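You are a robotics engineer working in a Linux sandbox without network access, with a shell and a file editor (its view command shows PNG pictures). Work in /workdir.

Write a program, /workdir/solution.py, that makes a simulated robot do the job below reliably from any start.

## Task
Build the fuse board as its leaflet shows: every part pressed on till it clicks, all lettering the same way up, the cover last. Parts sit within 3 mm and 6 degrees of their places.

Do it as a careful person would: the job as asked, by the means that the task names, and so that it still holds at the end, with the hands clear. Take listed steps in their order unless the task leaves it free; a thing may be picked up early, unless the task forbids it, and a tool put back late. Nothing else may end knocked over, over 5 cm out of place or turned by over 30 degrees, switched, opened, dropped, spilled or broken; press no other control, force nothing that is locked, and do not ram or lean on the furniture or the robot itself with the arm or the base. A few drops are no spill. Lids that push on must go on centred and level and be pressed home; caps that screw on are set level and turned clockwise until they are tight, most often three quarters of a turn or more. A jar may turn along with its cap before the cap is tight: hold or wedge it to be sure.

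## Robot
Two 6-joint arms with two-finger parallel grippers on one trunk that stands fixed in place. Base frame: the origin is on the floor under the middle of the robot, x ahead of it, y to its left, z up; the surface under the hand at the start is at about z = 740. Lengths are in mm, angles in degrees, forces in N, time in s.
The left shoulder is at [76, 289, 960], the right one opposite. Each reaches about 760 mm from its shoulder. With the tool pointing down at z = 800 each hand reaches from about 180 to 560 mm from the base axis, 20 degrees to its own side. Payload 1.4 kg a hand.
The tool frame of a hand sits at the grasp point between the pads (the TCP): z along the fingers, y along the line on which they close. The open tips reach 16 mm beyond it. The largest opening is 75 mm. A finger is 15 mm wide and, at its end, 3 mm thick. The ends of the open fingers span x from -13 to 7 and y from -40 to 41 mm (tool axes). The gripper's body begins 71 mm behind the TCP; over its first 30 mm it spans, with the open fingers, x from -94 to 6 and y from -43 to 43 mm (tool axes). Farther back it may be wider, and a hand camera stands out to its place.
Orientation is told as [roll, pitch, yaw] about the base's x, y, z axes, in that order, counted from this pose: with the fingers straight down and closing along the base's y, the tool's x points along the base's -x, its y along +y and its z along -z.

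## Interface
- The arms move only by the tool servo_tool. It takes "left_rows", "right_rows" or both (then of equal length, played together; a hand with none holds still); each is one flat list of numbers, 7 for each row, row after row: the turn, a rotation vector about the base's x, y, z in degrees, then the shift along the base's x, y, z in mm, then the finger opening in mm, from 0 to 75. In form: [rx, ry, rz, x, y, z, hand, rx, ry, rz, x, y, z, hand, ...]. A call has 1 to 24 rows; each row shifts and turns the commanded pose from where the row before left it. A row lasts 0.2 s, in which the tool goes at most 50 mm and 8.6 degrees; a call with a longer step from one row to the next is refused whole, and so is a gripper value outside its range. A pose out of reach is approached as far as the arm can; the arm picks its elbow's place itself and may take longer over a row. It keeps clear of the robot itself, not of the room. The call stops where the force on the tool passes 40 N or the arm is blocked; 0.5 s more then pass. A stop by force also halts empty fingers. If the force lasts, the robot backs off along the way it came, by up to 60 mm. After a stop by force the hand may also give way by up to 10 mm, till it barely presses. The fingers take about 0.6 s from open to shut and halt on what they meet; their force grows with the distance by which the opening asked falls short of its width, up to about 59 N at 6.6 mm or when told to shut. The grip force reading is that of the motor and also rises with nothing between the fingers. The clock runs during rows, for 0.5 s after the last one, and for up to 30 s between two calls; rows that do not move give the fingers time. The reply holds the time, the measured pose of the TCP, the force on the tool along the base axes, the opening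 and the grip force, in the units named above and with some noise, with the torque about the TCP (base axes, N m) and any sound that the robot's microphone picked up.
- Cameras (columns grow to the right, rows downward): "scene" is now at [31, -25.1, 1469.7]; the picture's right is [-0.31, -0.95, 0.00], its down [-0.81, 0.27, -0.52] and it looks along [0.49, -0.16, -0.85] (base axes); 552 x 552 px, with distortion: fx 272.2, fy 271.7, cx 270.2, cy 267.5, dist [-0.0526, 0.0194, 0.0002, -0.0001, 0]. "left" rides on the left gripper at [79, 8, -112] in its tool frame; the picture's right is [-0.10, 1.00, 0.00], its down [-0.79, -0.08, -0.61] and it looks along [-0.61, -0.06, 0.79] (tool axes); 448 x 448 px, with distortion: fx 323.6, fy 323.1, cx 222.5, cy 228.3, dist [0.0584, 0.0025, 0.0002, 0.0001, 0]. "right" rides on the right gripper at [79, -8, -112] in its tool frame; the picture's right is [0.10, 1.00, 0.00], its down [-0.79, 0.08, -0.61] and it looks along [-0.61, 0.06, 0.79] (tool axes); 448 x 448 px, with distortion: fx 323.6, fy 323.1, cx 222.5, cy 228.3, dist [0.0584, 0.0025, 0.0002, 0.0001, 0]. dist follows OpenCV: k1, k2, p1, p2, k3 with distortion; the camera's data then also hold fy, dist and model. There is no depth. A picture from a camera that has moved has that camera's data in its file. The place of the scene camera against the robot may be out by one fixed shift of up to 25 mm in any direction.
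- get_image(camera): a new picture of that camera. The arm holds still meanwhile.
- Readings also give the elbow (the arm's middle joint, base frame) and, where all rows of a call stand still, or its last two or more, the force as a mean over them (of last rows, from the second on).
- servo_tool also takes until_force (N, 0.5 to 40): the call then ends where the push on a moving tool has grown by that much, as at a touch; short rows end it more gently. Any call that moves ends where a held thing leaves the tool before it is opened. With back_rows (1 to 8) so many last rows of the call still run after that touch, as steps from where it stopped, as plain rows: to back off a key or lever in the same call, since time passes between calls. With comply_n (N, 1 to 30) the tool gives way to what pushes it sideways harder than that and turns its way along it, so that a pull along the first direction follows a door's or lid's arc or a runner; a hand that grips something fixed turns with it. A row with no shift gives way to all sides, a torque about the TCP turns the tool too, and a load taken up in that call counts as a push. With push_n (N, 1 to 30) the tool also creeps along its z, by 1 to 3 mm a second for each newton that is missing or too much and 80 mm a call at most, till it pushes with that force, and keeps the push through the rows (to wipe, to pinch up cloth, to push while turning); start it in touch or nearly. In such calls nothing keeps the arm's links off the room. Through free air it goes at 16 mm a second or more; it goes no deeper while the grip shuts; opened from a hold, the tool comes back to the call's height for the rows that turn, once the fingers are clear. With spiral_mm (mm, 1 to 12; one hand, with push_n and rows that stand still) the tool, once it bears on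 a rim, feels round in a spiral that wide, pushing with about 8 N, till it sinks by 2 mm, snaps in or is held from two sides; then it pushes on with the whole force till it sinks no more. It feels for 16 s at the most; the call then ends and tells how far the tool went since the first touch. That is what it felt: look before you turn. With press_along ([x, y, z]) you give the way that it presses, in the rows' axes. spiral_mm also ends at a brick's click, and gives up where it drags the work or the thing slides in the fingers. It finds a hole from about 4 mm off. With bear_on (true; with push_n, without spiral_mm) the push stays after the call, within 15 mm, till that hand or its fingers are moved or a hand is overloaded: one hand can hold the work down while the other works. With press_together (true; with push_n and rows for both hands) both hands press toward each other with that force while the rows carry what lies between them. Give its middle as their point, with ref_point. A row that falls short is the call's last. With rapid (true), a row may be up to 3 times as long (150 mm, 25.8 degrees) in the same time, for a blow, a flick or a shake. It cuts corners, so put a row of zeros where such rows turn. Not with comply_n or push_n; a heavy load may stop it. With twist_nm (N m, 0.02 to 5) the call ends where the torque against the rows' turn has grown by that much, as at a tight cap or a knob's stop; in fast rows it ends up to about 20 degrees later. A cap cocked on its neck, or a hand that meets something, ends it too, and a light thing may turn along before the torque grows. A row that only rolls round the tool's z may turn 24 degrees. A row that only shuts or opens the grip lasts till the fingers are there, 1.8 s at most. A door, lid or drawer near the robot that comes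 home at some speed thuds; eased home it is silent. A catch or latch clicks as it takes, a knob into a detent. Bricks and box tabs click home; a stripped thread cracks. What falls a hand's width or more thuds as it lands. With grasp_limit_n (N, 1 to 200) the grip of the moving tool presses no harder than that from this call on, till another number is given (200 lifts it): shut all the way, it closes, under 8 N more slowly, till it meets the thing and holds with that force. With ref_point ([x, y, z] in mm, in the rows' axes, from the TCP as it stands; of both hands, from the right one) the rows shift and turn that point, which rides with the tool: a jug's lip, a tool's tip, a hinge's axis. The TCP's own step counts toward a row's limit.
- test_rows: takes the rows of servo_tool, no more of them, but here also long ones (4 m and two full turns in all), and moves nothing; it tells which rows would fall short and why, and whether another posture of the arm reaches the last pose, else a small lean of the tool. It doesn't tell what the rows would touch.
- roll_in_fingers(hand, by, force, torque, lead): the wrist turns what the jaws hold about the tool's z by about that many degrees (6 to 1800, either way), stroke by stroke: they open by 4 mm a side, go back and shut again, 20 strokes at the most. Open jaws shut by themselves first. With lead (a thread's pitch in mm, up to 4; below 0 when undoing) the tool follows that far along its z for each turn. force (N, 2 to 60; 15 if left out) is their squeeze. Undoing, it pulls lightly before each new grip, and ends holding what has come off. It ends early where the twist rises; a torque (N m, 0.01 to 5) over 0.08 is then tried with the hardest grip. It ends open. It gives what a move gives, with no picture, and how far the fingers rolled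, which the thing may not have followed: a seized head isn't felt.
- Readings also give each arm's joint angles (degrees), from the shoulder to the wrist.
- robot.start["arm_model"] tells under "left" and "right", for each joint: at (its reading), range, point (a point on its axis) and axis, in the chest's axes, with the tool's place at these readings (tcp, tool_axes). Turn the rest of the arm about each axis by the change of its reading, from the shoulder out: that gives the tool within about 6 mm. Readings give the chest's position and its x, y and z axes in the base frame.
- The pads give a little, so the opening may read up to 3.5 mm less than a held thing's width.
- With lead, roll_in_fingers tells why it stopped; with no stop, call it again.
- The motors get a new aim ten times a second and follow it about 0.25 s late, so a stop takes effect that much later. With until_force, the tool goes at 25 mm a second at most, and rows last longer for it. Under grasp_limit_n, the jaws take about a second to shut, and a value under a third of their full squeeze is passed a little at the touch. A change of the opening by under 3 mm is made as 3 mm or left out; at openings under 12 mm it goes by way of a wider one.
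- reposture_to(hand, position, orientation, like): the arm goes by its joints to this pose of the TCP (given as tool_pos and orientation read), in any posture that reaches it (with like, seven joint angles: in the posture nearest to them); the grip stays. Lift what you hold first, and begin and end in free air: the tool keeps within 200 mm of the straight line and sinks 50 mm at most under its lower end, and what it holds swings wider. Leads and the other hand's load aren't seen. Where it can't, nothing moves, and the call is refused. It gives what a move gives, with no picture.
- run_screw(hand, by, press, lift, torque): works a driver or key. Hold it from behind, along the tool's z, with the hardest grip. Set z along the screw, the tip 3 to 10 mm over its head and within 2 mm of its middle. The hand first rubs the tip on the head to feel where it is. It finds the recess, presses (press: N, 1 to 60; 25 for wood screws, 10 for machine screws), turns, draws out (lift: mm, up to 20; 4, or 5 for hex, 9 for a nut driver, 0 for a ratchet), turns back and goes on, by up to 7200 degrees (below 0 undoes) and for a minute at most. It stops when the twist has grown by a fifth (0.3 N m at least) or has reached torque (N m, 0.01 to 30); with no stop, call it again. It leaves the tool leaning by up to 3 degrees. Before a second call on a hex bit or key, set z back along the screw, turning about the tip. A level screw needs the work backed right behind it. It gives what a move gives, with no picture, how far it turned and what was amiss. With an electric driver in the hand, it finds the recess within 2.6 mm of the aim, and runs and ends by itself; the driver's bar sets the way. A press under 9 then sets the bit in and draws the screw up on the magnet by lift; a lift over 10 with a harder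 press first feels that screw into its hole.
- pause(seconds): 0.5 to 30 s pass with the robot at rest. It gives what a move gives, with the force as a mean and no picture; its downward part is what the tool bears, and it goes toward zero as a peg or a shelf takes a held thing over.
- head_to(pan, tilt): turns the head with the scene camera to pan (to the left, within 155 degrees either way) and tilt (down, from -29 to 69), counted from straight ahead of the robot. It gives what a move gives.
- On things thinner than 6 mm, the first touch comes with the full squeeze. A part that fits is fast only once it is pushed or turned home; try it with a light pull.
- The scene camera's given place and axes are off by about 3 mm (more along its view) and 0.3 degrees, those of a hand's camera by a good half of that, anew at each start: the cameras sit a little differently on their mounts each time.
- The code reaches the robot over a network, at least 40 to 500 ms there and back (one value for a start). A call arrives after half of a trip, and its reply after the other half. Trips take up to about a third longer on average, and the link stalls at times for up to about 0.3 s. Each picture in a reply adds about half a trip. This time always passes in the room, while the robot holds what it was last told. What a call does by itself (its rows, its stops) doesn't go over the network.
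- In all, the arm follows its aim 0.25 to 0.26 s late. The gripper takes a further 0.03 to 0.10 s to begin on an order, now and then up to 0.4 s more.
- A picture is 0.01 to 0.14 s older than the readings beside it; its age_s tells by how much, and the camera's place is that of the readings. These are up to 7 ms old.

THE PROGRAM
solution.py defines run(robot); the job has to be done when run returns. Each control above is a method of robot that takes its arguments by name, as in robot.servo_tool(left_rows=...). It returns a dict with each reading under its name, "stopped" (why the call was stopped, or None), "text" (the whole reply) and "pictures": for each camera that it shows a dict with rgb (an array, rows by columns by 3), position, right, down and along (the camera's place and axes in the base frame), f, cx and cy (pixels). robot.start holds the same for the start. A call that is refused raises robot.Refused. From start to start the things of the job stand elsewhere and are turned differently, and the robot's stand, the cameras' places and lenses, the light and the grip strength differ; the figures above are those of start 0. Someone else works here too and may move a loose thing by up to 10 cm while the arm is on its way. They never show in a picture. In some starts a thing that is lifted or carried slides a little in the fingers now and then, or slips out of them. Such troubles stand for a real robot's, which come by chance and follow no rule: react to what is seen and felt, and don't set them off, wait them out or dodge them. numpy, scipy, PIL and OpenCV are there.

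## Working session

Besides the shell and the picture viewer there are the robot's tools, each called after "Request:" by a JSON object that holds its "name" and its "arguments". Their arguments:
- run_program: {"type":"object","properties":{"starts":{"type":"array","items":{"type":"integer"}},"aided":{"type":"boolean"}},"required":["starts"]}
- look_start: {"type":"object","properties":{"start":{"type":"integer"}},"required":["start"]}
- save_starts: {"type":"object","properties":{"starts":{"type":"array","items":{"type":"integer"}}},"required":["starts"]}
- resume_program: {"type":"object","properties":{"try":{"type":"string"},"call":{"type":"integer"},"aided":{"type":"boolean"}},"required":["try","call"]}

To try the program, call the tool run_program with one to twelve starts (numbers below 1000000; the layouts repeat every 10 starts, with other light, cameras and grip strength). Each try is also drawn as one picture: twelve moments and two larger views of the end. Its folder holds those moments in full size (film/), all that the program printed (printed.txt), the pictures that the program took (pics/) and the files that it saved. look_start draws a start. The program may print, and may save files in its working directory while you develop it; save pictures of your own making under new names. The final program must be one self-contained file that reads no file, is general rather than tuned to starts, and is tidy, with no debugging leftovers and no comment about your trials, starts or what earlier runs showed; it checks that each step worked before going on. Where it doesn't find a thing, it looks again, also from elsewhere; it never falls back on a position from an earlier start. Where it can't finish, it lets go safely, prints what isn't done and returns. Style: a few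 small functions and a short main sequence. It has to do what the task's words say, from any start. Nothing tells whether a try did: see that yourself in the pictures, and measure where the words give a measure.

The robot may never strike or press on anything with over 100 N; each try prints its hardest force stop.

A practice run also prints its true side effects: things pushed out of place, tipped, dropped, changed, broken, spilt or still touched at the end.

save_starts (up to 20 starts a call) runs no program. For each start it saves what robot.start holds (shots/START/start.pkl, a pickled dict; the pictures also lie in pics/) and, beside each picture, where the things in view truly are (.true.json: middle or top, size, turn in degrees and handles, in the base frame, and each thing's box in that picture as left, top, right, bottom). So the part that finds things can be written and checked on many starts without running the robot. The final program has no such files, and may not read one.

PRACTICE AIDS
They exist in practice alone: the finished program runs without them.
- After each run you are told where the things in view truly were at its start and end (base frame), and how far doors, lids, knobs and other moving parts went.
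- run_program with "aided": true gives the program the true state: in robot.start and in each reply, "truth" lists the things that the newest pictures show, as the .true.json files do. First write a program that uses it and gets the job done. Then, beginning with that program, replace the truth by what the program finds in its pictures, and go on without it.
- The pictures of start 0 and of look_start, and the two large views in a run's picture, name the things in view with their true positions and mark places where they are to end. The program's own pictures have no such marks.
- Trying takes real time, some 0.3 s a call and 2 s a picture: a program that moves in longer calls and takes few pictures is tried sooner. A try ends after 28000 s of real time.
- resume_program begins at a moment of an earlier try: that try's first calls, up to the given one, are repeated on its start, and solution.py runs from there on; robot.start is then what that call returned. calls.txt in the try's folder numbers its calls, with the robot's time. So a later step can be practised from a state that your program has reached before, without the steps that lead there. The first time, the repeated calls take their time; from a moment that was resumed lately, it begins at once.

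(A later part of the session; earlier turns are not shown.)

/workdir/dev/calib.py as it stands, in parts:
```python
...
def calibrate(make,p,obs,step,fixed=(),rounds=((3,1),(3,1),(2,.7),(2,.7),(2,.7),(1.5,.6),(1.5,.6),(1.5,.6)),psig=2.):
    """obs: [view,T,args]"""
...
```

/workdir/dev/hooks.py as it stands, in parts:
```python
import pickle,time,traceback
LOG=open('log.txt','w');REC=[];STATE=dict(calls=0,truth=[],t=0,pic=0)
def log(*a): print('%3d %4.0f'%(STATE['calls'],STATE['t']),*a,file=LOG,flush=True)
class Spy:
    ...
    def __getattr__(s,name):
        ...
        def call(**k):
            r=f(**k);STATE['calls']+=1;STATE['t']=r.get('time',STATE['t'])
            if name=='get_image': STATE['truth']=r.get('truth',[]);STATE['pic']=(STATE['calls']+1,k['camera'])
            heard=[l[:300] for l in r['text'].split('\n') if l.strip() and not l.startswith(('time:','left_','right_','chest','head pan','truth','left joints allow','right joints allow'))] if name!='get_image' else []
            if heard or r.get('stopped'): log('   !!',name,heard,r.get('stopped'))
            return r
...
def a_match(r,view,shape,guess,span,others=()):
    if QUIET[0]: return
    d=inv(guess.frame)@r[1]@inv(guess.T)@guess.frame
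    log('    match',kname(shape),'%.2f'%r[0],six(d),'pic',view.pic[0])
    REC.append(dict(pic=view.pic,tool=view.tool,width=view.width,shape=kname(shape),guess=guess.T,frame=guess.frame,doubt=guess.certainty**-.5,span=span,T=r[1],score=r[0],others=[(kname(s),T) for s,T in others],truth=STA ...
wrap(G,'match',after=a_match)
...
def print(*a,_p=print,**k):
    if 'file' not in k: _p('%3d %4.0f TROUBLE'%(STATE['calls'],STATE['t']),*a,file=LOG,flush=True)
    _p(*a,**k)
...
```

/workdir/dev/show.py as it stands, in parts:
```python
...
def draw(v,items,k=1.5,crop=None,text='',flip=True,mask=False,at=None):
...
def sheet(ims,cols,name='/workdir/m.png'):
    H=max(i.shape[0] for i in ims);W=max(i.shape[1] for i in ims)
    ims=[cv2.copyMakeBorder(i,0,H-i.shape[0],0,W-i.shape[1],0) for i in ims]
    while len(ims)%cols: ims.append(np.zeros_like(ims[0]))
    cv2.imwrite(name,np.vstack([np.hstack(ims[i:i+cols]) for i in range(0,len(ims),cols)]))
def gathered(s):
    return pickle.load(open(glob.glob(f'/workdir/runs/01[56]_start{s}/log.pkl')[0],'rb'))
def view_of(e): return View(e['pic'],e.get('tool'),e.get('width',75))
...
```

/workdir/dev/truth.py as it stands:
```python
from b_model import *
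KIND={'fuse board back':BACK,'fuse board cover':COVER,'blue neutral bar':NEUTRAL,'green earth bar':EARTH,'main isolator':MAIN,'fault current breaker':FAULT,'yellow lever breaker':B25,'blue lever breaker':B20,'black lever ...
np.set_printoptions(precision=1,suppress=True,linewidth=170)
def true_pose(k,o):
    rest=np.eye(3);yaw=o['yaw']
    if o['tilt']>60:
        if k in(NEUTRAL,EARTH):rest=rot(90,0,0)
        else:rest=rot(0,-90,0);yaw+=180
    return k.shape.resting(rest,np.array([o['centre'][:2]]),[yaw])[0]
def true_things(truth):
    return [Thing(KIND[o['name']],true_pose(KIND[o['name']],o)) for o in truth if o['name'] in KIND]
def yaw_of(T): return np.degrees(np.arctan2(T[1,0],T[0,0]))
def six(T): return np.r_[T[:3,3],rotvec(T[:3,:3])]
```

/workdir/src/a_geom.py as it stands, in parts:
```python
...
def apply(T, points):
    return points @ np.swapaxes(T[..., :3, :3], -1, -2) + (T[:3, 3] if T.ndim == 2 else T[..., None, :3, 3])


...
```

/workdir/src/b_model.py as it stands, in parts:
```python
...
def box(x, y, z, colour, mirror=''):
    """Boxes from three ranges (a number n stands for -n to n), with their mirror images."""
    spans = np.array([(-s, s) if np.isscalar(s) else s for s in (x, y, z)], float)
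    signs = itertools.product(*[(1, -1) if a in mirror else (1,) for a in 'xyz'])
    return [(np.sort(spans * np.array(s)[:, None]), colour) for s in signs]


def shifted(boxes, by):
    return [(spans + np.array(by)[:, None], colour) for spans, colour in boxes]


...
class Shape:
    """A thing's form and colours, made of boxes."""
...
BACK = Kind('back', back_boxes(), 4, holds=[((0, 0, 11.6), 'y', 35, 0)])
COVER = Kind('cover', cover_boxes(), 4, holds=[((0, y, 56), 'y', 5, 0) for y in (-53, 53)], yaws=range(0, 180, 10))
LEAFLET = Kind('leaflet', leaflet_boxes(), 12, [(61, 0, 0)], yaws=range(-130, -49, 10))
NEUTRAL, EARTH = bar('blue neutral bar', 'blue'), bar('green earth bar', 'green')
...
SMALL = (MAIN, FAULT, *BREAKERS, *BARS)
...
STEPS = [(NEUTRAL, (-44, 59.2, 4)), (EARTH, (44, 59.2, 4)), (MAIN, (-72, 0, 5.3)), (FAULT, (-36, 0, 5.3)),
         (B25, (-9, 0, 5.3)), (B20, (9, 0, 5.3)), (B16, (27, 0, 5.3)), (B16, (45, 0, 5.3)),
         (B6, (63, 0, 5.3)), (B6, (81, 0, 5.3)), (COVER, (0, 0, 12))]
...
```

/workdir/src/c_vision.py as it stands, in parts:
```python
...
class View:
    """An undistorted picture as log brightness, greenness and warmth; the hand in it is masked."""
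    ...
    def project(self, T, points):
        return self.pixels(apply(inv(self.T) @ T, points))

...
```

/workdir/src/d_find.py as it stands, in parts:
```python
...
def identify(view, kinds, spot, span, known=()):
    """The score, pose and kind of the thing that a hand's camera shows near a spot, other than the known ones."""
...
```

```bash
cd /workdir; awk '$1>=48' runs/021_start28/log.txt | sed 's/err \[\] //; s/  */ /g' | cut -c1-150 | head -130
```

```text
 48 143 identify blue neutral bar 0.44 [563.1 -37.3 748.2] off [21.2 0.7] yaw -69 up -0.07 ['blue neutra [544.0, -35.0] y-70 t90 z740.0'] pic 49
 49 147 follow 6 0.9 [ 1.1 -1.3 4.9] [ 0. -0.72 0.49 -0.52 -0.04 0.01] F [-0.5, -0.2, 3.8]
 50 148 follow 1 0.9 [ 0.5 -0.5 1.1] [-0.01 -0.31 0.48 -0.62 -0.04 -0.04] F [-5.2, 6.4, 2.3]
 51 148 match blue neutral bar 0.13 [-1.3 0.2 -1.3 -0.1 -1.1 0.2] pic 52
 51 148 TROUBLE the blue neutral bar is not where it should be
 53 156 follow 28 0.5 [-0.9 -1.9 0.3] [ 0.17 -0.31 0.27 0.14 0.01 0.37] F [5.3, 2.8, 2.9]
 55 157 track lost [] shift [ 7.4 -2.5 -18.2] back [409.0, -131.0] y-85 t0
 55 157 PICK blue neutral bar [540. -30.] left x 45.0 lean 45
 57 167 follow 27 0.5 [-2.2 0.9 -5.9] [ 0.13 0.35 0.62 -0.46 0.07 -0.09] F [-0.5, -1.2, 2.6]
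 58 167 identify blue neutral bar 0.51 [539.1 -46.9 758. ] off [ -0.9 -16.8] yaw -70 up -0.01 ['blue neutra [543.0, -33.0] y-71 t90 z740.0'] pic 59
 59 170 follow 3 0.9 [0.9 1.3 1.3] [-0.08 0.08 -0.47 0.64 0.31 0.2 ] F [-1.1, -0.1, 3.5]
 60 171 follow 1 0.9 [ 0.9 -1.1 2.4] [ 0.02 0.04 -0.63 0.47 0.01 -0.03] F [3.2, -3.7, -0.8]
 61 172 follow 1 0.9 [ 0.7 -0.4 -0.7] [-0.01 0.03 0.21 -0.55 0.03 -0.18] F [5.0, -6.0, -0.8]
 62 172 match blue neutral bar 0.56 [ 0.4 -1.2 2.4 -0.1 -0.5 -0.3] pic 63
 63 174 follow 4 0 [-0.1 -2.5 0.7] [ 0.1 0.3 -0.88 0.6 -0.36 -0.09] F [-9.5, 8.4, 2.7]
 65 178 follow 3 0.5 [ -1.7 3.4 -11. ] [-0.12 1.19 -0.17 0.18 -0.05 -0.35] F [-1.4, 0.8, -4.5]
 66 178 match blue neutral bar 0.47 [-1.6 1.6 5.5 -0.2 -1. -0.2] pic 67
 66 178 held w 55.1 [-1.9 1.6 6.6 -0.2 -1.3 -0.2]
 66 178 PUT [273.7 151.7 740. ] yaw -4
 68 187 follow 37 0.5 [-5.2 0.4 -4.8] [-0.2 1.38 0.32 -0.22 0.01 -0.19] F [0.7, -0.8, 2.6]
 69 189 follow 4 0 [3.1 1. 1.9] [-0.26 -0.04 -0.9 1.43 -0.15 -0.14] F [-4.0, -0.3, 6.9]
 70 190 follow 2 0 [1.4 0.9 9.4] [-0.59 -1.51 -0.32 2.57 -1.04 -1.29] F [-2.0, 2.9, 19.4]
 70 190 let_go [278. 168.1 770.5] [-2.0, 2.9, 19.4]
 73 195 follow 3 0 [ 5.1 -0.1 1.5] [ 0.21 -0.09 -0.85 0.21 -0.23 -0.14] F [-0.6, -1.8, -4.4]
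 74 200 follow 15 0.5 [-0.7 0.1 7. ] [-0.02 -0.64 -1.06 0.98 0.09 -0.22] F [0.9, 0.0, -1.9]
 76 201 track lost [] shift [ 7.4 -2.5 -18.2] back [409.0, -131.0] y-85 t0
 76 201 PICK blue neutral bar [289.1 150.2] right y 7.5 lean 8
 78 210 follow 30 0.5 [-5.3 2.3 3. ] [ 0.56 -0.56 0.36 -0.05 -0.31 0.33] F [-6.5, -12.4, -0.5]
 79 210 identify blue neutral bar 0.56 [280. 163.8 753.7] off [-9.1 13.6] yaw 178 up 1.00 ['blue neutra [286.0, 152.0] y-5 t0 z740.0'] pic 80
 80 214 follow 5 0.9 [ 1.2 -5.8 -3.6] [-0.39 -0.1 1.02 0.04 0. -0.2 ] F [-2.4, -4.4, 1.6]
 81 215 follow 1 0.9 [1. 3.1 1.3] [ 0.03 -0.04 -0.19 -0.56 -0.06 0.24] F [-4.4, -10.6, 0.5]
 82 216 follow 1 0.9 [-0.4 0.8 0.8] [ 0.07 -0.06 -0.06 0.01 0. -0.2 ] F [-1.1, -4.3, 1.3]
 83 216 match blue neutral bar 0.51 [-4.2 -0.4 0.5 0.1 0. 0.8] pic 84
 84 219 follow 5 0 [1.8 2.9 4. ] [-0.05 -0.15 -0.63 0.09 0.01 0.06] F [1.1, 0.4, 2.7]
 86 222 follow 3 0.5 [-0. -2.3 -7.5] [-0.09 0.62 0.5 -0.48 0.04 -0.07] F [1.5, -0.3, -3.5]
 87 222 match blue neutral bar 0.56 [-0.6 0.5 -2.4 0.8 -1. -1.4] pic 88
 87 222 held w 11.2 [-1.9 0.4 1.8 0.8 -1.3 -1.4]
 87 222 INSERT blue neutral bar q [ 31. 55.4 70.3 52.6 84. -65.6]
 89 230 follow 18 0.5 [ 1. -0.3 -1.3] [-0.09 0.22 -0.12 -0.13 0. -0.18] F [0.2, 1.5, 1.7]
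 90 230 match back 0.71 [ 3.4 2.9 -2.9 0. -0.4 0.2] pic 91
 90 230 off [ 2.8 -3. 29. -0.4 0. -0.1] [409.0, -131.0] y-85 t0 blue (-39.0,59.6,33 y-1 t1)
 91 232 follow 2 0.9 [ 1.3 1.2 -0.2] [ 0.03 0.16 -0.27 -0.16 -0.03 0.03] F [2.7, 0.4, 2.3]
 92 233 follow 1 0.9 [-2. -1.1 -1.4] [ 0. -0. 0.37 0.03 -0.01 0.04] F [6.3, 3.4, -3.0]
 93 234 follow 1 0.9 [-0.5 0.3 0.7] [ 0.07 -0.04 -0.08 0.21 0.03 0.04] F [2.7, 0.6, -3.7]
 94 236 follow 1 0.9 [ 0.6 -1.6 0.5] [-0.19 -0.1 0.08 0.01 0.07 0.09] F [1.9, 2.0, -2.4]
 95 236 match back 0.67 [ 0.1 0.5 1.3 -0. -0.1 0.1] pic 96
 95 236 off [ 2.3 0.2 8.2 -0.1 -0. -0.4] [409.0, -131.0] y-85 t0 blue (-39.8,61.7,12 y-1 t2)
 96 237 follow 1 0.9 [-0.2 -0.6 0.5] [-0.06 0. -0.12 0.28 -0.03 -0.05] F [-2.1, -1.0, -3.3]
 97 238 follow 1 0.9 [0.4 0.1 0.5] [-0.03 -0.02 -0.09 0.04 -0.03 0. ] F [4.0, 2.8, -1.8]
 98 240 follow 1 0.9 [0.5 0.1 0.6] [-0.03 -0.01 -0.13 0.08 -0.04 -0.1 ] F [4.2, 2.0, -2.4]
 99 241 follow 1 0.9 [1.2 1. 0.8] [ 0.01 0. -0.21 -0.09 -0.04 0.06] F [9.9, 4.3, -1.5]
100 241 match back 0.69 [-0.7 2.1 0.2 -0. 0.1 0.2] pic 101
100 241 off [ 1.3 2. 9.6 0.3 0.2 -0.3] [409.0, -131.0] y-85 t0 blue (-40.6,63.8,13 y-1 t1)
101 243 follow 1 0.9 [ 1.9 -0.8 1.3] [-0.23 0.12 -0.55 0.36 -0.07 0. ] F [-9.4, -5.9, 0.3]
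102 244 follow 1 0.9 [1.5 1.9 2.3] [ 0.12 -0.02 -0.52 0.19 0.06 0.08] F [7.7, 2.8, -1.8]
103 245 follow 1 0.9 [ 1.2 -0.6 1.2] [-0.11 -0.06 -0.17 0.11 0.06 -0.08] F [7.9, 5.7, -1.1]
104 246 follow 1 0.9 [-2. 0.9 -2.6] [ 0.11 0.17 0.29 -0.21 -0.32 0. ] F [-1.7, -2.3, 2.8]
105 246 match back 0.67 [-1. 0.9 -1.6 0.2 0.2 0.1] pic 106
105 246 off [-0.1 -1. 8. -0.2 -0.1 0. ] [409.0, -131.0] y-85 t0 blue (-41.9,60.9,12 y-1 t2)
106 249 follow 4 0 [-1.5 0.1 7.6] [ 0.12 -0.71 -0.46 1.48 0.05 0.16] F [1.7, -0.3, 6.7]
107 249 match back 0.69 [ 0.1 0.1 -0.4 -0. 0.1 0. ] pic 108
107 249 off [-0.2 -1.6 4.1 -0.2 -0.2 -0. ] [409.0, -131.0] y-85 t0 blue (-41.9,59.9,8 y-1 t2)
109 252 follow 4 0 [-2.2 -1.8 -7.7] [-0.02 0.6 0.73 -0.76 0.07 0.02] F [0.4, 0.7, -5.2]
110 253 follow 1 0.9 [1.5 0.6 2.9] [-0. -0.11 -0.48 0.38 0.07 -0.11] F [-5.7, -3.4, 0.9]
111 254 follow 1 0.9 [1.6 1. 1.1] [ 0.03 -0.11 -0.06 -0.29 0.07 0.04] F [-1.7, -1.4, 1.9]
112 256 follow 1 0.9 [-0.4 -0.4 -0.2] [ 0.02 -0.12 0.29 -0.18 0.08 -0.02] F [0.0, -0.5, 2.4]
113 257 follow 1 0.9 [-0.5 -0.3 -0.2] [ 0.03 -0.13 0.31 -0.19 0.09 -0. ] F [-6.2, -3.6, 1.4]
114 257 match back 0.68 [ 0. -0.8 0.7 -0.1 -0. -0.1] pic 115
114 257 off [-0.6 -0.4 8. 0. -0. 0.1] [409.0, -131.0] y-85 t0 blue (-42.8,61.0,12 y-1 t2)
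115 259 follow 4 0 [-0.5 1. 7.3] [ 0.08 -0.79 -0.27 0.96 -0.16 0.09] F [0.8, -0.6, 5.4]
116 259 match back 0.68 [ 0.6 -0.3 -0.8 0. -0. -0. ] pic 117
116 259 off [-1.5 -0.9 4.2 -0. 0.2 0. ] [410.0, -131.0] y-85 t0 blue (-42.9,60.0,8 y-1 t2)
118 262 follow 4 0 [-3.4 -2.3 -7. ] [-0.04 0.5 0.76 -0.4 -0.06 -0.12] F [-0.9, 1.1, -4.6]
119 264 follow 1 0.9 [0.8 0.1 2.1] [ 0.01 -0.26 -0.02 0.03 0.16 0.1 ] F [-5.5, -3.9, 2.0]
120 265 follow 1 0.9 [0.4 0.9 0.9] [ 0.01 -0.19 0.11 -0.17 -0.16 -0.1 ] F [-4.6, -2.8, 2.0]
121 266 follow 1 0.9 [-1.5 -1.2 -3.5] [0.02 0.42 0.07 0.03 0.14 0.03] F [-7.7, -5.0, 1.2]
122 267 follow 1 0.9 [-1.2 0.5 -2. ] [ 0.11 0.22 0.06 -0.06 -0.05 0.05] F [1.2, 0.1, -2.9]
123 267 match back 0.68 [-0. -0.1 1.9 -0.1 -0. -0. ] pic 124
123 267 off [-0.8 -1.2 5.2 -0.2 0. 0.1] [410.0, -131.0] y-85 t0 blue (-43.0,59.0,9 y-1 t2)
124 269 follow 1 0.9 [-0.6 -0.7 -3.2] [-0. 0.27 0.27 -0.39 0.1 0.04] F [1.4, 1.1, -3.3]
125 270 follow 1 0.9 [-2.1 -0.4 -1.4] [ 0.05 0.31 -0.22 0.53 -0.1 0.04] F [-0.5, -1.1, -4.4]
126 271 follow 1 0.9 [-0.2 -0.2 0.9] [ 0.04 -0.05 -0.1 0.21 0.14 0.09] F [5.3, 3.6, -3.3]
127 273 follow 1 0.9 [0.7 1.1 1.3] [ 0.02 -0.12 -0.1 -0.04 -0.15 -0.1 ] F [5.9, 2.5, -2.3]
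128 273 match back 0.68 [ 0.9 -0.5 0.1 0.2 -0.2 -0. ] pic 129
128 273 off [-1.6 0. 10.2 -0.1 0.1 0.2] [410.0, -131.0] y-85 t0 blue (-43.8,61.1,14 y-1 t2)
129 274 follow 1 0.9 [0.3 0.7 0.7] [ 0.11 0.01 -0.16 0.07 0.17 0.05] F [8.9, 6.3, -2.6]
130 276 follow 1 0.9 [-0.9 -0.2 -0. ] [-0.01 -0.44 0.83 -0.59 -0.11 -0.05] F [9.0, 5.9, -2.3]
131 277 follow 1 0.9 [-1.6 -0.5 -1.4] [ 0.08 -0.17 0.68 -0.41 0.08 0. ] F [-8.6, -4.6, 1.4]
132 278 follow 1 0.9 [ 1. 1.5 -0.2] [ 0.08 0.25 -0.43 0.01 -0.02 0.03] F [-10.4, -5.5, 1.0]
133 278 match back 0.68 [-0.5 -1.3 -1.4 -0.1 0.2 -0. ] pic 134
133 278 off [-2.6 2.1 10.2 0.4 0.1 0.1] [410.0, -131.0] y-85 t0 blue (-44.7,63.1,14 y-1 t1)
134 280 follow 4 0 [2.6 3.1 8.7] [ 0.15 -0.46 -1.25 1.19 -0.01 0.09] F [3.5, 1.9, 7.1]
135 280 match back 0.66 [ 0.6 0.4 -0.7 -0.1 0.1 0. ] pic 136
135 280 off [-2.5 2.7 5.4 0.5 0.3 0. ] [410.0, -131.0] y-85 t0 blue (-44.7,63.1,9 y-1 t1)
137 283 follow 4 0 [-0.7 -0.9 -0.4] [-0.06 -0.14 0.36 -0.12 -0.04 -0.07] F [-0.6, 0.3, -4.3]
138 285 follow 2 0.9 [0.2 1.3 3.1] [ 0.13 -0.34 -0.11 0.2 0.04 0.07] F [0.6, 0.1, 2.3]
139 286 follow 1 0.9 [1. 1.5 1.3] [ 0.1 -0.22 0.08 -0.34 0.03 0.06] F [-0.1, 0.2, 3.2]
140 288 follow 1 0.9 [-1.5 -0.1 -4. ] [ 0.08 0.69 -0.34 0.25 -0.02 0.03] F [-9.9, -4.1, 0.9]
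141 289 follow 1 0.9 [ 2.3 -1.1 1.3] [-0.24 -0.1 -0.14 -0.11 0.08 0.11] F [7.6, 5.7, -2.5]
142 289 match back 0.67 [ 0.7 -0.2 2.1 0.1 -0.3 -0.1] pic 143
142 289 off [ 1. 1.5 8.2 0.1 0. -0.3] [410.0, -131.0] y-85 t0 blue (-40.7,62.8,13 y-1 t2)
143 290 follow 1 0.9 [0.3 1.3 0.8] [ 0.07 -0. -0.21 0.07 -0.1 0.06] F [6.9, 3.5, -3.2]
144 292 follow 1 0.9 [ 1.6 -0.4 2.4] [-0.14 -0.36 0.08 -0.14 0.02 0.08] F [10.1, 5.3, -2.5]
145 293 follow 1 0.9 [0.1 1.1 1.2] [ 0.1 -0.07 -0.17 0.15 -0.01 -0.01] F [-4.6, -2.4, 0.8]
146 294 follow 1 0.9 [-0.1 -0.5 -0.8] [-0.05 0.12 -0.04 0.05 -0. 0.01] F [-3.4, -2.9, 1.2]
147 294 match back 0.67 [-1.2 0.7 -1.5 -0.2 0.1 0.1] pic 148
147 294 off [ 1.3 1. 9.8 0. 0.1 -0.2] [410.0, -131.0] y-85 t0 blue (-40.8,61.8,13 y-1 t2)
148 296 follow 1 0.9 [-2.1 -1.6 -1.5] [-0.08 -0.02 0.42 0.05 -0.13 0.02] F [-1.3, -0.4, 2.5]
149 297 follow 1 0.9 [-2. -1.3 -1.4] [-0.04 -0.07 0.49 -0.06 -0.09 0.07] F [-5.3, -3.4, 1.0]
150 298 follow 1 0.9 [-0.2 -0.1 0.4] [-0.02 -0.04 -0.01 0.11 -0.06 -0.07] F [-10.0, -5.5, 0.3]
151 298 match back 0.67 [-0.6 1.3 -0.1 -0. 0.1 0.2] pic 152
151 298 off [ 1.4 0.2 9.4 -0. 0.1 -0.2] [410.0, -131.0] y-85 t0 blue (-40.8,61.8,13 y-1 t2)
152 301 follow 4 0 [1.7 0.1 8.8] [-0.1 -0.93 -0.37 0.87 0.01 0.01] F [-1.0, -2.4, 5.8]
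153 301 match back 0.66 [-0.2 0.6 -0.7 -0. 0.1 0.1] pic 154
153 301 off [ 0.7 2.1 5.5 0.5 0.2 -0.2] [410.0, -131.0] y-85 t0 blue (-40.7,62.8,9 y-1 t1)
155 304 follow 4 0 [ 1.2 0.7 -1.6] [-0.02 0.35 -0.28 -0.19 -0.05 -0.01] F [0.3, -0.5, -4.1]
155 304 -> False
155 304 TROUBLE the blue neutral bar does not click
155 304 PUT [289.1 150.2 740. ] yaw -5
157 311 follow 18 0.5 [-2.6 1. 1.3] [ 0.09 0.26 -0.88 0.9 -0.65 -0.11] F [-1.0, 0.0, 1.8]
158 313 follow 5 0 [-2.1 1.5 5.8] [ 0.11 -0.75 0.07 0.38 -0.53 0.08] F [0.2, 1.6, 4.3]
158 313 let_go [290.6 151.8 769.3] [0.2, 1.6, 4.3]
161 317 follow 3 0 [0.3 2.8 1.5] [ 0.11 -0.43 0.49 -0.95 0.02 0.31] F [-0.8, 0.0, -3.8]
163 325 follow 30 0.5 [ 2.7 -0.7 5.8] [ 0.27 -1.08 -0.53 -0.3 -0.09 -0.32] F [5.2, -2.5, 2.0]
165 326 track lost [] shift [ 7.4 -2.5 -18.2] back [410.0, -131.0] y-85 t0
165 326 PICK blue neutral bar [295. 139.8] right y 0.0 lean 0
167 336 follow 31 0.5 [-4. 2. 4.2] [ 0.46 -0.48 -0.09 0.32 -0.19 0.21] F [-5.0, -11.1, -0.8]
168 336 identify blue neutral bar 0.49 [289.4 153.6 755.1] off [-5.6 13.8] yaw -6 up 1.00 ['blue neutra [293.0, 142.0] y-10 t0 z740.0'] pic 169
169 339 follow 5 0.9 [ 0.2 -1.9 -0.5] [-0.21 -0.15 0.33 0.11 -0.28 -0.36] F [-1.3, -4.0, 1.0]
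170 339 match blue neutral bar 0.56 [ 0.1 2.5 -0.9 -0.6 1.6 0.3] pic 171
```

```bash
cd /workdir; cat > dev/rec.py <<'E'
from show import *
from PIL import Image
def load(run):
    d=glob.glob(f'/workdir/runs/{run}*')[0];R=pickle.load(open(d+'/rec.pkl','rb'))
    for r in R:r['dir']=d
    return R
def board_shape(n):
    boxes=BACK.shape.boxes
    for kind,seat in STEPS:
        if len(boxes)>=n:break
        boxes=boxes+shifted(kind.shape.boxes,seat)
    return Shape(boxes,3)
_S={}
def shape_of(name):
    if name not in _S: _S[name]=board_shape(int(name[5:])) if name.startswith('board') else [k for k in (BACK,COVER,LEAFLET,*SMALL) if k.name==name][0].shape
    return _S[name]
def view(r):
    f='%s/pics/%03d_%s'%(r['dir'],*r['pic']);p=json.load(open(f+'.json'));p['rgb']=np.array(Image.open(f+'.png').convert('RGB'))
    return View(p,r['tool'],r['width'])
def at(R,n): return [r for r in R if r['pic'][0]==n]
def shown(r,k=3,crop=480,T=None,plain=False):
    v=view(r);items=[(shape_of(r['shape']),r['T'] if T is None else T)]+[(shape_of(s),U,(0,255,255)) for s,U in r['others']]
    if plain:
        c=v.project(items[-1][1],items[-1][0].mid);return draw(v,[],k,crop,at=c,text='%d'%r['pic'][0])
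    return draw(v,items,k,crop,'%d %s %.2f'%(r['pic'][0],r['shape'],r['score']),mask=True,at=v.project(items[-1][1],items[-1][0].mid))
if __name__=='__main__':
    R=load(sys.argv[1]);k=float(sys.argv[2]);ims=[]
    for a in sys.argv[3:]:
        r=at(R,abs(int(a)))[-1];ims.append(shown(r,k,plain=a[0]=='-'))
    sheet(ims,3)
E
cd dev; python3 rec.py 021 3 49 52 67 84 88 -88
```

```text
Traceback (most recent call last):
  File "/workdir/dev/rec.py", line 29, in <module>
    r=at(R,abs(int(a)))[-1];ims.append(shown(r,k,plain=a[0]=='-'))
                                       ~~~~~^^^^^^^^^^^^^^^^^^^^^
  File "/workdir/dev/rec.py", line 22, in shown
    v=view(r);items=[(shape_of(r['shape']),r['T'] if T is None else T)]+[(shape_of(s),U,(0,255,255)) for s,U in r['others']]
  File "/workdir/dev/rec.py", line 18, in view
    f='%s/pics/%03d_%s'%(r['dir'],*r['pic']);p=json.load(open(f+'.json'));p['rgb']=np.array(Image.open(f+'.png').convert('RGB'))
                                                         ~~~~^^^^^^^^^^^
FileNotFoundError: [Errno 2] No such file or directory: '/workdir/runs/021_start28/pics/049_left.json'
```

View /workdir/m.png

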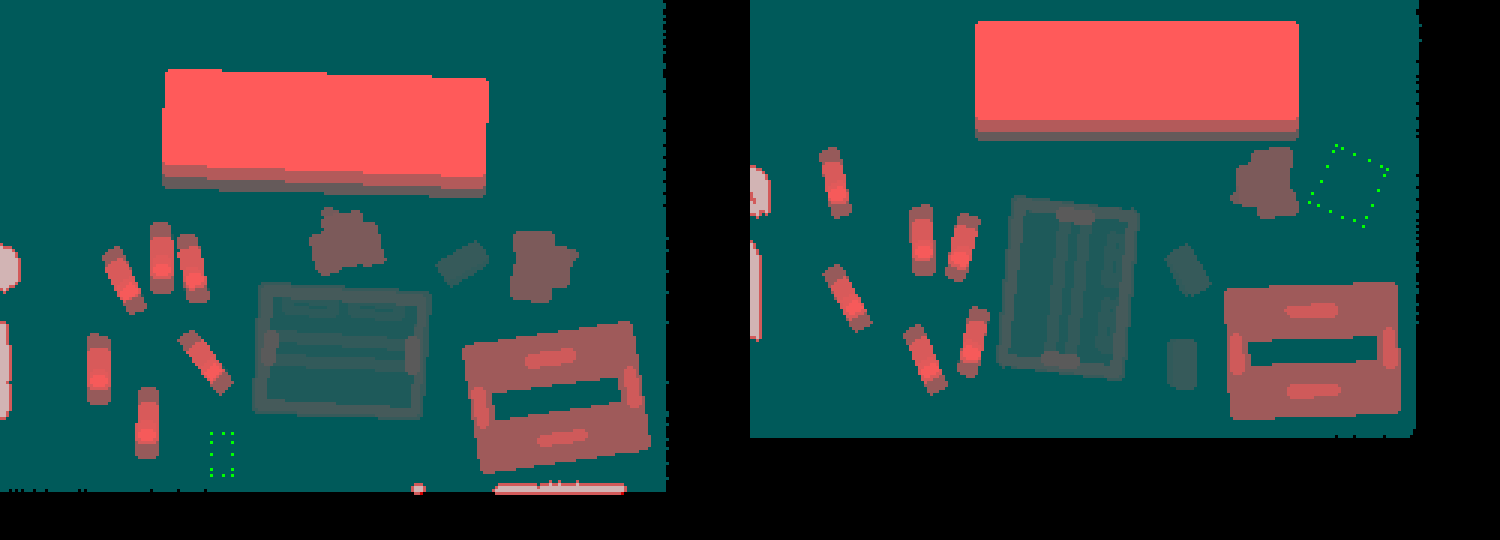

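```bash
cd /workdir; ls runs/021_start28/pics | grep png | tr '\n' ' '; grep -c get_image runs/021_start28/calls.txt
```

```text
000_left.png 000_right.png 000_scene.png 007_scene.png 010_right.png 014_right.png 017_right.png 020_right.png 026_left.png 029_left.png 035_right.png 041_left.png 047_left.png 053_left.png 055_left.png 059_right.png 063_scene.png 067_left.png 070_left.png 075_scene.png 079_left.png 083_left.png 088_left.png 100_scene.png 103_right.png 108_right.png 112_right.png 116_right.png 121_right.png 127_right.png 132_right.png 134_right.png 142_right.png 144_right.png 151_right.png 157_right.png 162_right.png 164_right.png 172_right.png 177_right.png 181_right.png 184_right.png 197_scene.png 200_right.png 202_right.png 207_right.png 210_right.png 215_right.png 217_right.png 219_right.png 242_scene.png 244_left.png 247_scene.png 250_right.png 255_right.png 260_right.png 263_right.png 268_right.png 273_right.png 279_right.png 281_right.png 289_scene.png 292_right.png 297_right.png 301_right.png 311_scene.png 314_right.png 319_right.png 329_scene.png 332_right.png 336_right.png 340_right.png 351_scene.png 354_right.png 358_scene.png 361_right.png 366_right.png 370_right.png 381_scene.png 383_right.png 388_right.png 392_right.png 403_scene.png 405_right.png 410_right.png 414_right.png 417_right.png 422_right.png 427_right.png 433_right.png 435_right.png 456_scene.png 458_right.png 463_right.png 467_right.png 470_right.png 475_right.png 480_right.png 486_right.png 488_right.png 495_right.png 500_right.png 505_right.png 507_right.png 514_right.png 519_right.png 525_right.png 527_right.png 534_right.png 539_right.png 544_right.png 546_right.png 559_scene.png 561_right.png 566_right.png 570_right.png 573_right.png 578_right.png 583_right.png 588_right.png 590_right.png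 598_right.png 603_right.png 608_right.png 610_right.png 617_right.png 622_right.png 627_right.png 629_right.png 636_right.png 642_right.png 644_right.png 129
```

```bash
cd /workdir; python3 - <<'E'
s=open('dev/rec.py').read()
s=s.replace("""    f='%s/pics/%03d_%s'%(r['dir'],*r['pic']);p=""","""    calls=[int(l.split()[0]) for l in open(r['dir']+'/calls.txt') if 'get_image' in l]
    files=sorted([f[:-5] for f in glob.glob(r['dir']+'/pics/*.json') if '/000_' not in f and 'true' not in f],key=lambda f:int(f.split('/')[-1].split('_')[0]))
    f=files[r['nth']] if 'nth' in r else files[calls.index(r['pic'][0]-1)];p=""")
open('dev/rec.py','w').write(s)
s=open('dev/hooks.py').read()
s=s.replace("STATE['pic']=(STATE['calls']+1,k['camera'])","STATE['nth']+=1;STATE['pic']=(STATE['calls']+1,k['camera'],STATE['nth'])").replace("t=0,pic=0)","t=0,pic=0,nth=-1)").replace("REC.append(dict(pic=view.pic,","REC.append(dict(pic=view.pic,nth=view.pic[2],")
open('dev/hooks.py','w').write(s)
E
sed -n 5,16p runs/021_start28/calls.txt; cd dev; python3 rec.py 021 3 49 52 67 84 88 -88
```

```text
5 10.5 s head_to
6 10.7 s get_image
7 17.5 s servo_tool
8 17.7 s get_image
9 24.7 s servo_tool
10 26.9 s servo_tool
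11 27.1 s get_image
12 31.8 s servo_tool
13 32.0 s get_image
14 36.9 s servo_tool
15 37.0 s get_image
16 44.5 s servo_tool
```

View /workdir/m.png

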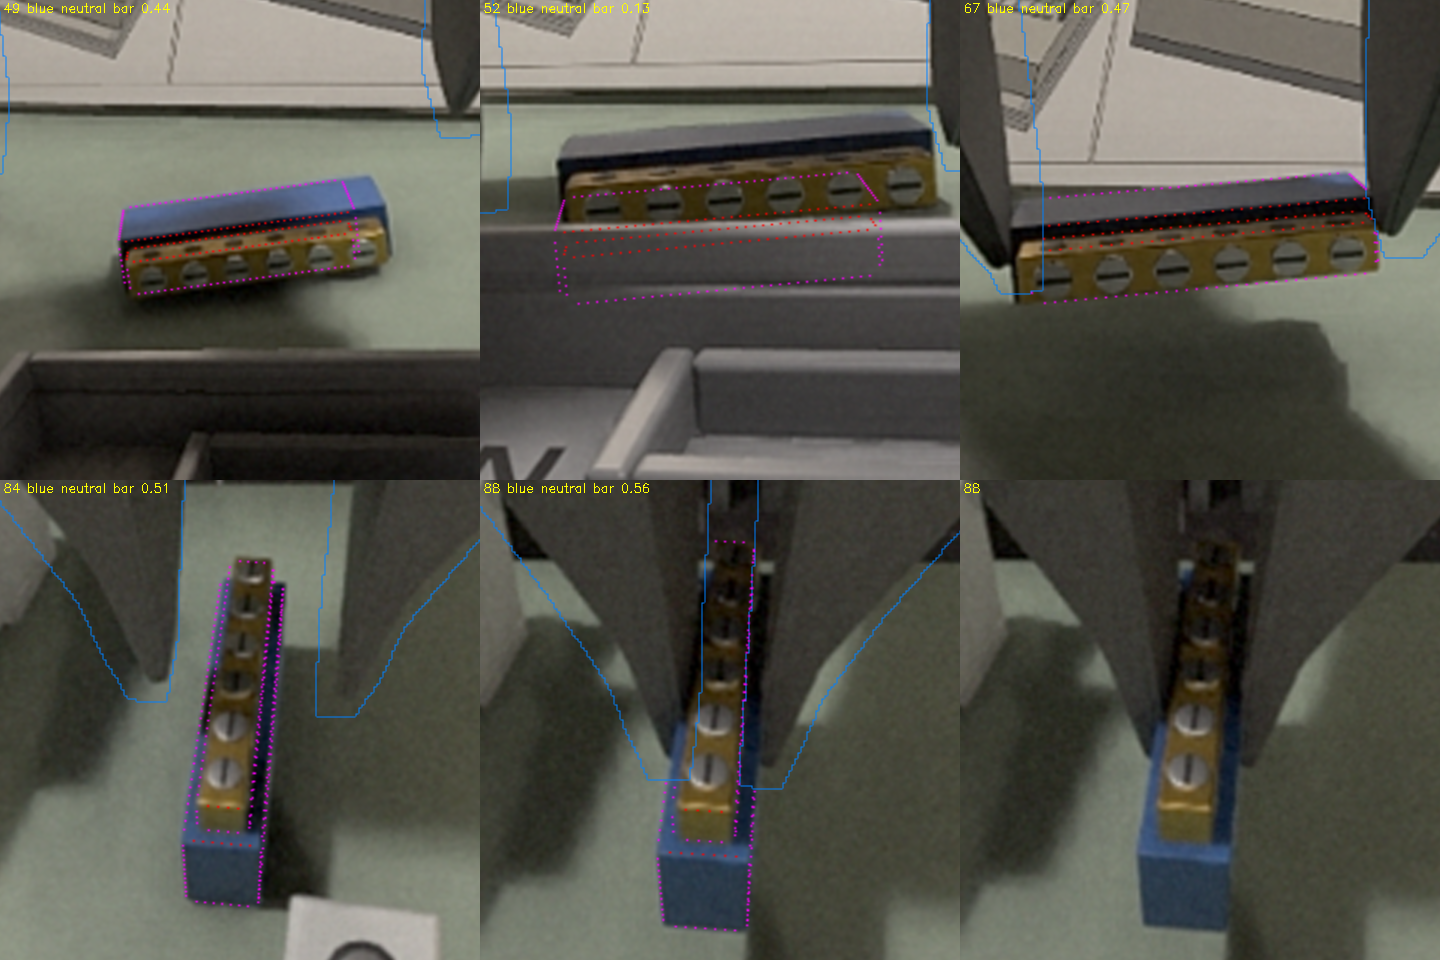

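```bash
cd /workdir/dev; cat calib.py; python3 - <<'E'
from rec import *
R=load('021');r=at(R,117)[-1]
v=view(r);c=v.project(r['others'][0][1],np.array([0,0,5.]))
a=draw(v,[(BACK.shape,r['T']),(NEUTRAL.shape,r['others'][0][1],(0,255,255))],3.4,(800,900),at=c)
b=draw(v,[],3.4,(800,900),at=c)
sheet([a,b],2)
E
```

```text
from show import *
def sides(sh,P):
    """for points on edges: box index and side sign per axis"""
    lo=abs(P[:,None]-sh.low)<1e-6;hi=abs(P[:,None]-sh.high)<1e-6
    ins=((P[:,None]>sh.low-1e-6)&(P[:,None]<sh.high+1e-6)).all(2)
    B=(((lo|hi).sum(2)>=2)&ins).argmax(1);i=np.arange(len(P))
    return B,hi[i,B].astype(int)-lo[i,B]
def calibrate(make,p,obs,step,fixed=(),rounds=((3,1),(3,1),(2,.7),(2,.7),(2,.7),(1.5,.6),(1.5,.6),(1.5,.6)),psig=2.):
    """obs: [view,T,args]"""
    p=dict(p);p0=dict(p);names=[k for k in p if k not in fixed];m=len(names)
    for reach,blur in rounds:
        H=np.eye(m)/psig**2;g=np.array([p[k]-p0[k] for k in names])/psig**2;rs=[];cache={}
        for o in obs:
            v,T,args=o[:3]
            if args not in cache:
                sh=Shape(make(p,*args),step);alt=[]
                for k in names:
                    q=dict(p);q[k]+=.01;alt.append(np.array([b[0] for b in make(q,*args)]).transpose(2,0,1))
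                cache[args]=sh,alt
            sh,alt=cache[args]
            sc,T=match(v,sh,Guess(T,pose(apply(T,sh.mid)),(20,20,20,8,8,8)),3);o[1]=T
            E=Edges(v,sh,T,most=2000);uv=v.project(T,E.points);st,vo=E.peaks(uv,4);vo=vo*bell(st,reach/2)*len(uv);w=vo.sum(1);goal=uv+E.normals*(vo@st/(w+1e-9))[:,None]
            res=lambda U,P:((v.project(U,P)-goal)*E.normals).sum(1)
            r=res(T,E.points);c=apply(T,sh.mid)
            Jp=np.column_stack([(res(nudged(T,e*.01,c),E.points)-r)/.01 for e in np.eye(6)])
            B,S=sides(sh,E.points)
            Jq=np.array([(res(T,E.points+np.where(S>0,(hi-sh.high)[B],np.where(S<0,(lo-sh.low)[B],0)))-r)/.01 for lo,hi in alt]).T
            W=w
            A=Jp.T@(Jp*W[:,None])+np.eye(6)*.01;Bm=Jp.T@(Jq*W[:,None])
            H+=Jq.T@(Jq*W[:,None])-Bm.T@np.linalg.solve(A,Bm);g+=Jq.T@(W*r)-Bm.T@np.linalg.solve(A,Jp.T@(W*r))
            rs.append((sc,np.sqrt((W*r*r).sum()/W.sum())))
        d=-np.linalg.solve(H,g)
        for k,x in zip(names,d):p[k]+=1.3*x
    print('score, rms',np.mean(rs,0).round(3).tolist(),'last step %.2f'%np.abs(d).max())
    print({k:round(float(x),2) for k,x in p.items()});print(dict(zip(names,np.sqrt(np.diag(np.linalg.inv(H))).round(2).tolist())))
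    return p
def section(obs,axis,spans,ur,zr,res=.1,mirror=True):
    """edge rays in the plane across `axis` (0: along x), averaged over spans along it"""
    u=np.arange(*ur,res);z=np.arange(*zr,res)[::-1];U,Z=np.meshgrid(u,z);acc=np.zeros(U.shape);n=np.zeros(U.shape)+2
    for o in obs:
        v,T=o[:2];gx,gy=v.gradient(.6)
        for sgn in ((1,-1) if mirror else (1,)):
          for a0,a1 in spans:
            tot=np.zeros(U.shape+(3,));cnt=np.zeros(U.shape)
            for a in np.linspace(a0,a1,8):
                P=np.stack([np.full(U.shape,a),sgn*U,Z] if axis==0 else [sgn*U,np.full(U.shape,a),Z],-1)
                uv=v.project(T,P.reshape(-1,3)).reshape(U.shape+(2,));c=P[len(z)//2,len(u)//2]
                d=unit(v.project(T,c+np.eye(3)[axis])-v.project(T,c));ok=v.at(v.free,uv)
                f=lambda g:cv2.remap(g,np.float32(uv),None,cv2.INTER_CUBIC)
                tot+=(f(gx)*-d[1]+f(gy)*d[0])*ok[...,None];cnt+=ok
            if cnt.mean()<5:continue
            m=norm(tot,axis=-1)/np.maximum(cnt,1)
            e=apply(inv(T),v.T[:3,3]);way=unit(np.array([sgn*e[1-axis]-u.mean(),e[2]-z.mean()]));nx,ny=way[1]*2,way[0]*2
            X,Y=np.meshgrid(np.arange(len(u),dtype=np.float32),np.arange(len(z),dtype=np.float32))
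            sft=lambda k:cv2.remap(np.float32(m),np.float32(X+k*nx),np.float32(Y+k*ny),cv2.INTER_LINEAR,borderMode=cv2.BORDER_REPLICATE)
            acc+=((m>=sft(1))&(m>=sft(-1)))*np.clip(m/.05,0,1)*(cnt>4);n+=cnt>4
    im=cv2.cvtColor(np.uint8(255*np.clip(acc/n/(acc/n).max(),0,1)),cv2.COLOR_GRAY2BGR);k=2.5
    im=cv2.resize(im,None,fx=k,fy=k)
    for x in range(int(np.ceil(ur[0])),int(ur[1])+1):
        X=int((x-ur[0])/res*k);cv2.line(im,(X,im.shape[0]-6),(X,im.shape[0]),(0,255,255),1)
        if x%2==0:cv2.putText(im,str(x),(X-10,im.shape[0]-9),0,.4,(0,255,255),1)
    for y in range(int(np.ceil(zr[0])),int(zr[1])+1):
        Y=int((z[0]-y)/res*k);cv2.line(im,(0,Y),(6,Y),(0,255,255),1)
        if y%2==0:cv2.putText(im,str(y),(8,Y+4),0,.4,(0,255,255),1)
        for x in range(int(np.ceil(ur[0])),int(ur[1])+1):
            if x%2==0 and y%2==0: cv2.circle(im,(int((x-ur[0])/res*k),Y),1,(0,0,255),-1)
    return im
```

View /workdir/m.png

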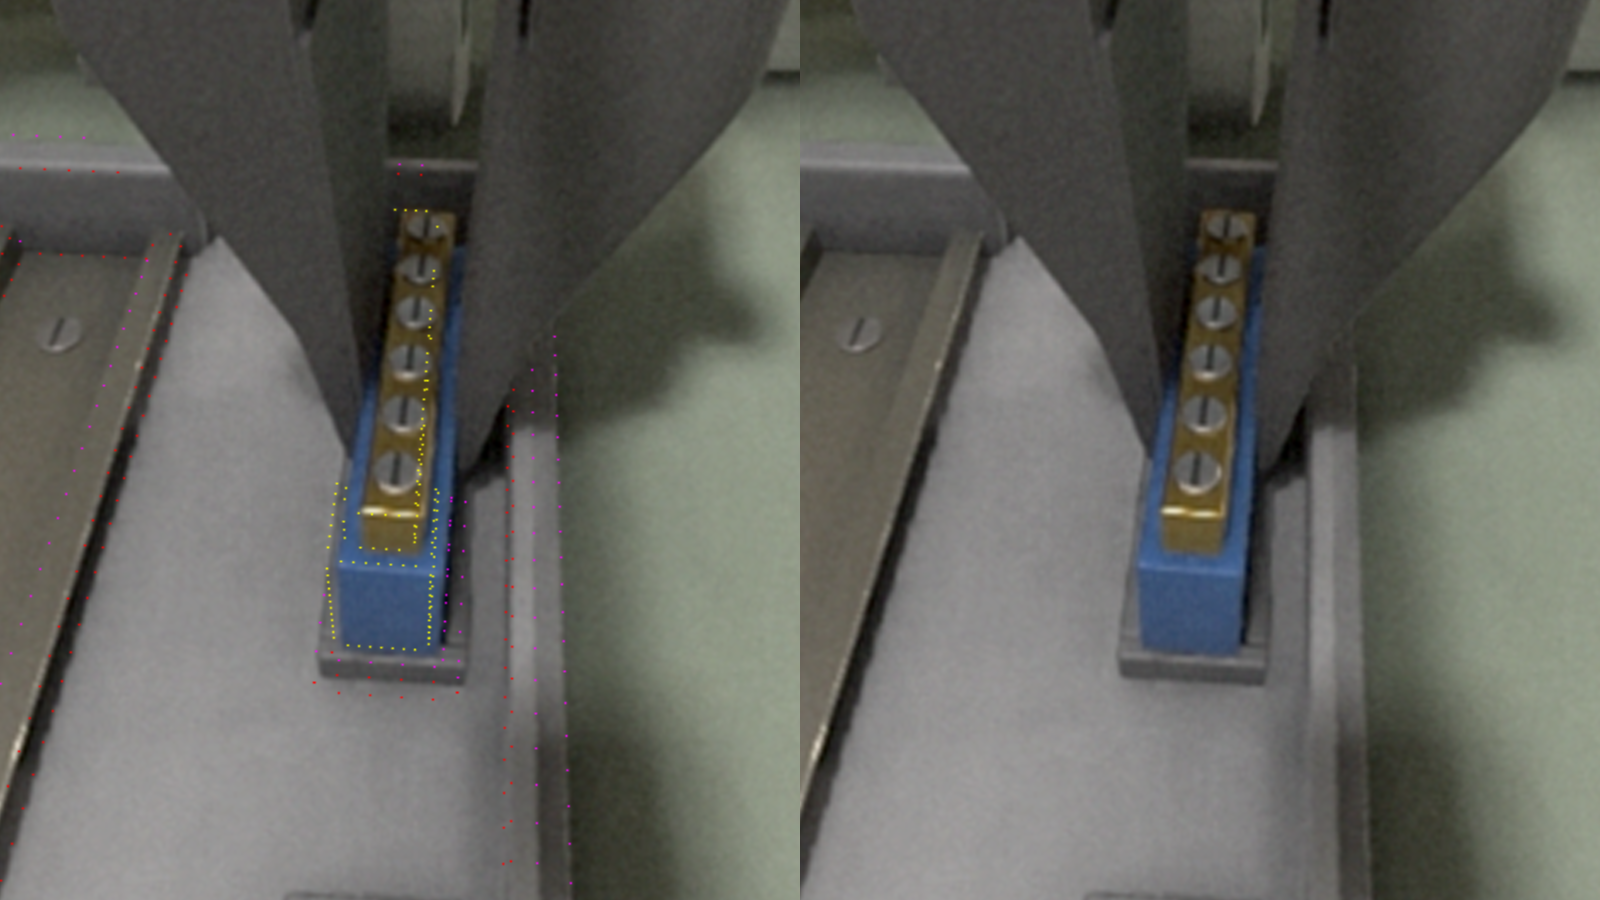

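```bash
cd /workdir/dev; cat > cbar.py <<'E'
from calib import *
from rec import *
def make(p,c):
    return (box(p['L'],p['W'],(0,p['H']),c)+box(p['l'],p['w'],(p['H'],p['h']),'brass')
      +[b for k in(.5,1.5,2.5) for b in box((k*p['pitch']-p['r'],k*p['pitch']+p['r']),p['r'],(p['h'],p['s']),'back','x')])
p=dict(L=28,W=6,H=20,l=26,w=4,h=27,pitch=8.7,r=2.7,s=27.6)
obs=[]
for s in range(20,30):
    for e in gathered(s)[1:]:
        if 'bar' in e['kind']:
            v=view_of(e);k=NEUTRAL if 'blue' in e['kind'] else EARTH;sc,T,_=identify(v,[k],apply(e['T'],k.shape.mid)[:2],25)
            obs.append([v,T,(e['kind'].split()[0],)])
R=load('021')
for r in R:
    if 'bar' in r['shape'] and r['score']>.45: obs.append([view(r),r['T'],(r['shape'].split()[0],)])
print(len(obs))
p=calibrate(make,p,obs,1.5,fixed=('L',))
pickle.dump((p,[(o[1],o[2]) for o in obs]),open('bar.pkl','wb'))
ims=[]
for o in obs[1::len(obs)//15][:15]:
    sh=Shape(make(p,*o[2]),1.5);ims.append(draw(o[0],[(sh,o[1])],3,320))
sheet(ims,5)
E
sed -i 's/^from show import \*/from show import *\nfrom d_find import */' rec.py; python3 cbar.py
```

```text
58
score, rms [0.699, 0.361] last step 0.08
{'L': 28.0, 'W': 6.02, 'H': 20.02, 'l': 25.85, 'w': 3.52, 'h': 27.91, 'pitch': 8.44, 'r': 2.6, 's': 28.34}
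{'W': 0.02, 'H': 0.03, 'l': 0.03, 'w': 0.02, 'h': 0.05, 'pitch': 0.01, 'r': 0.01, 's': 0.06}
```

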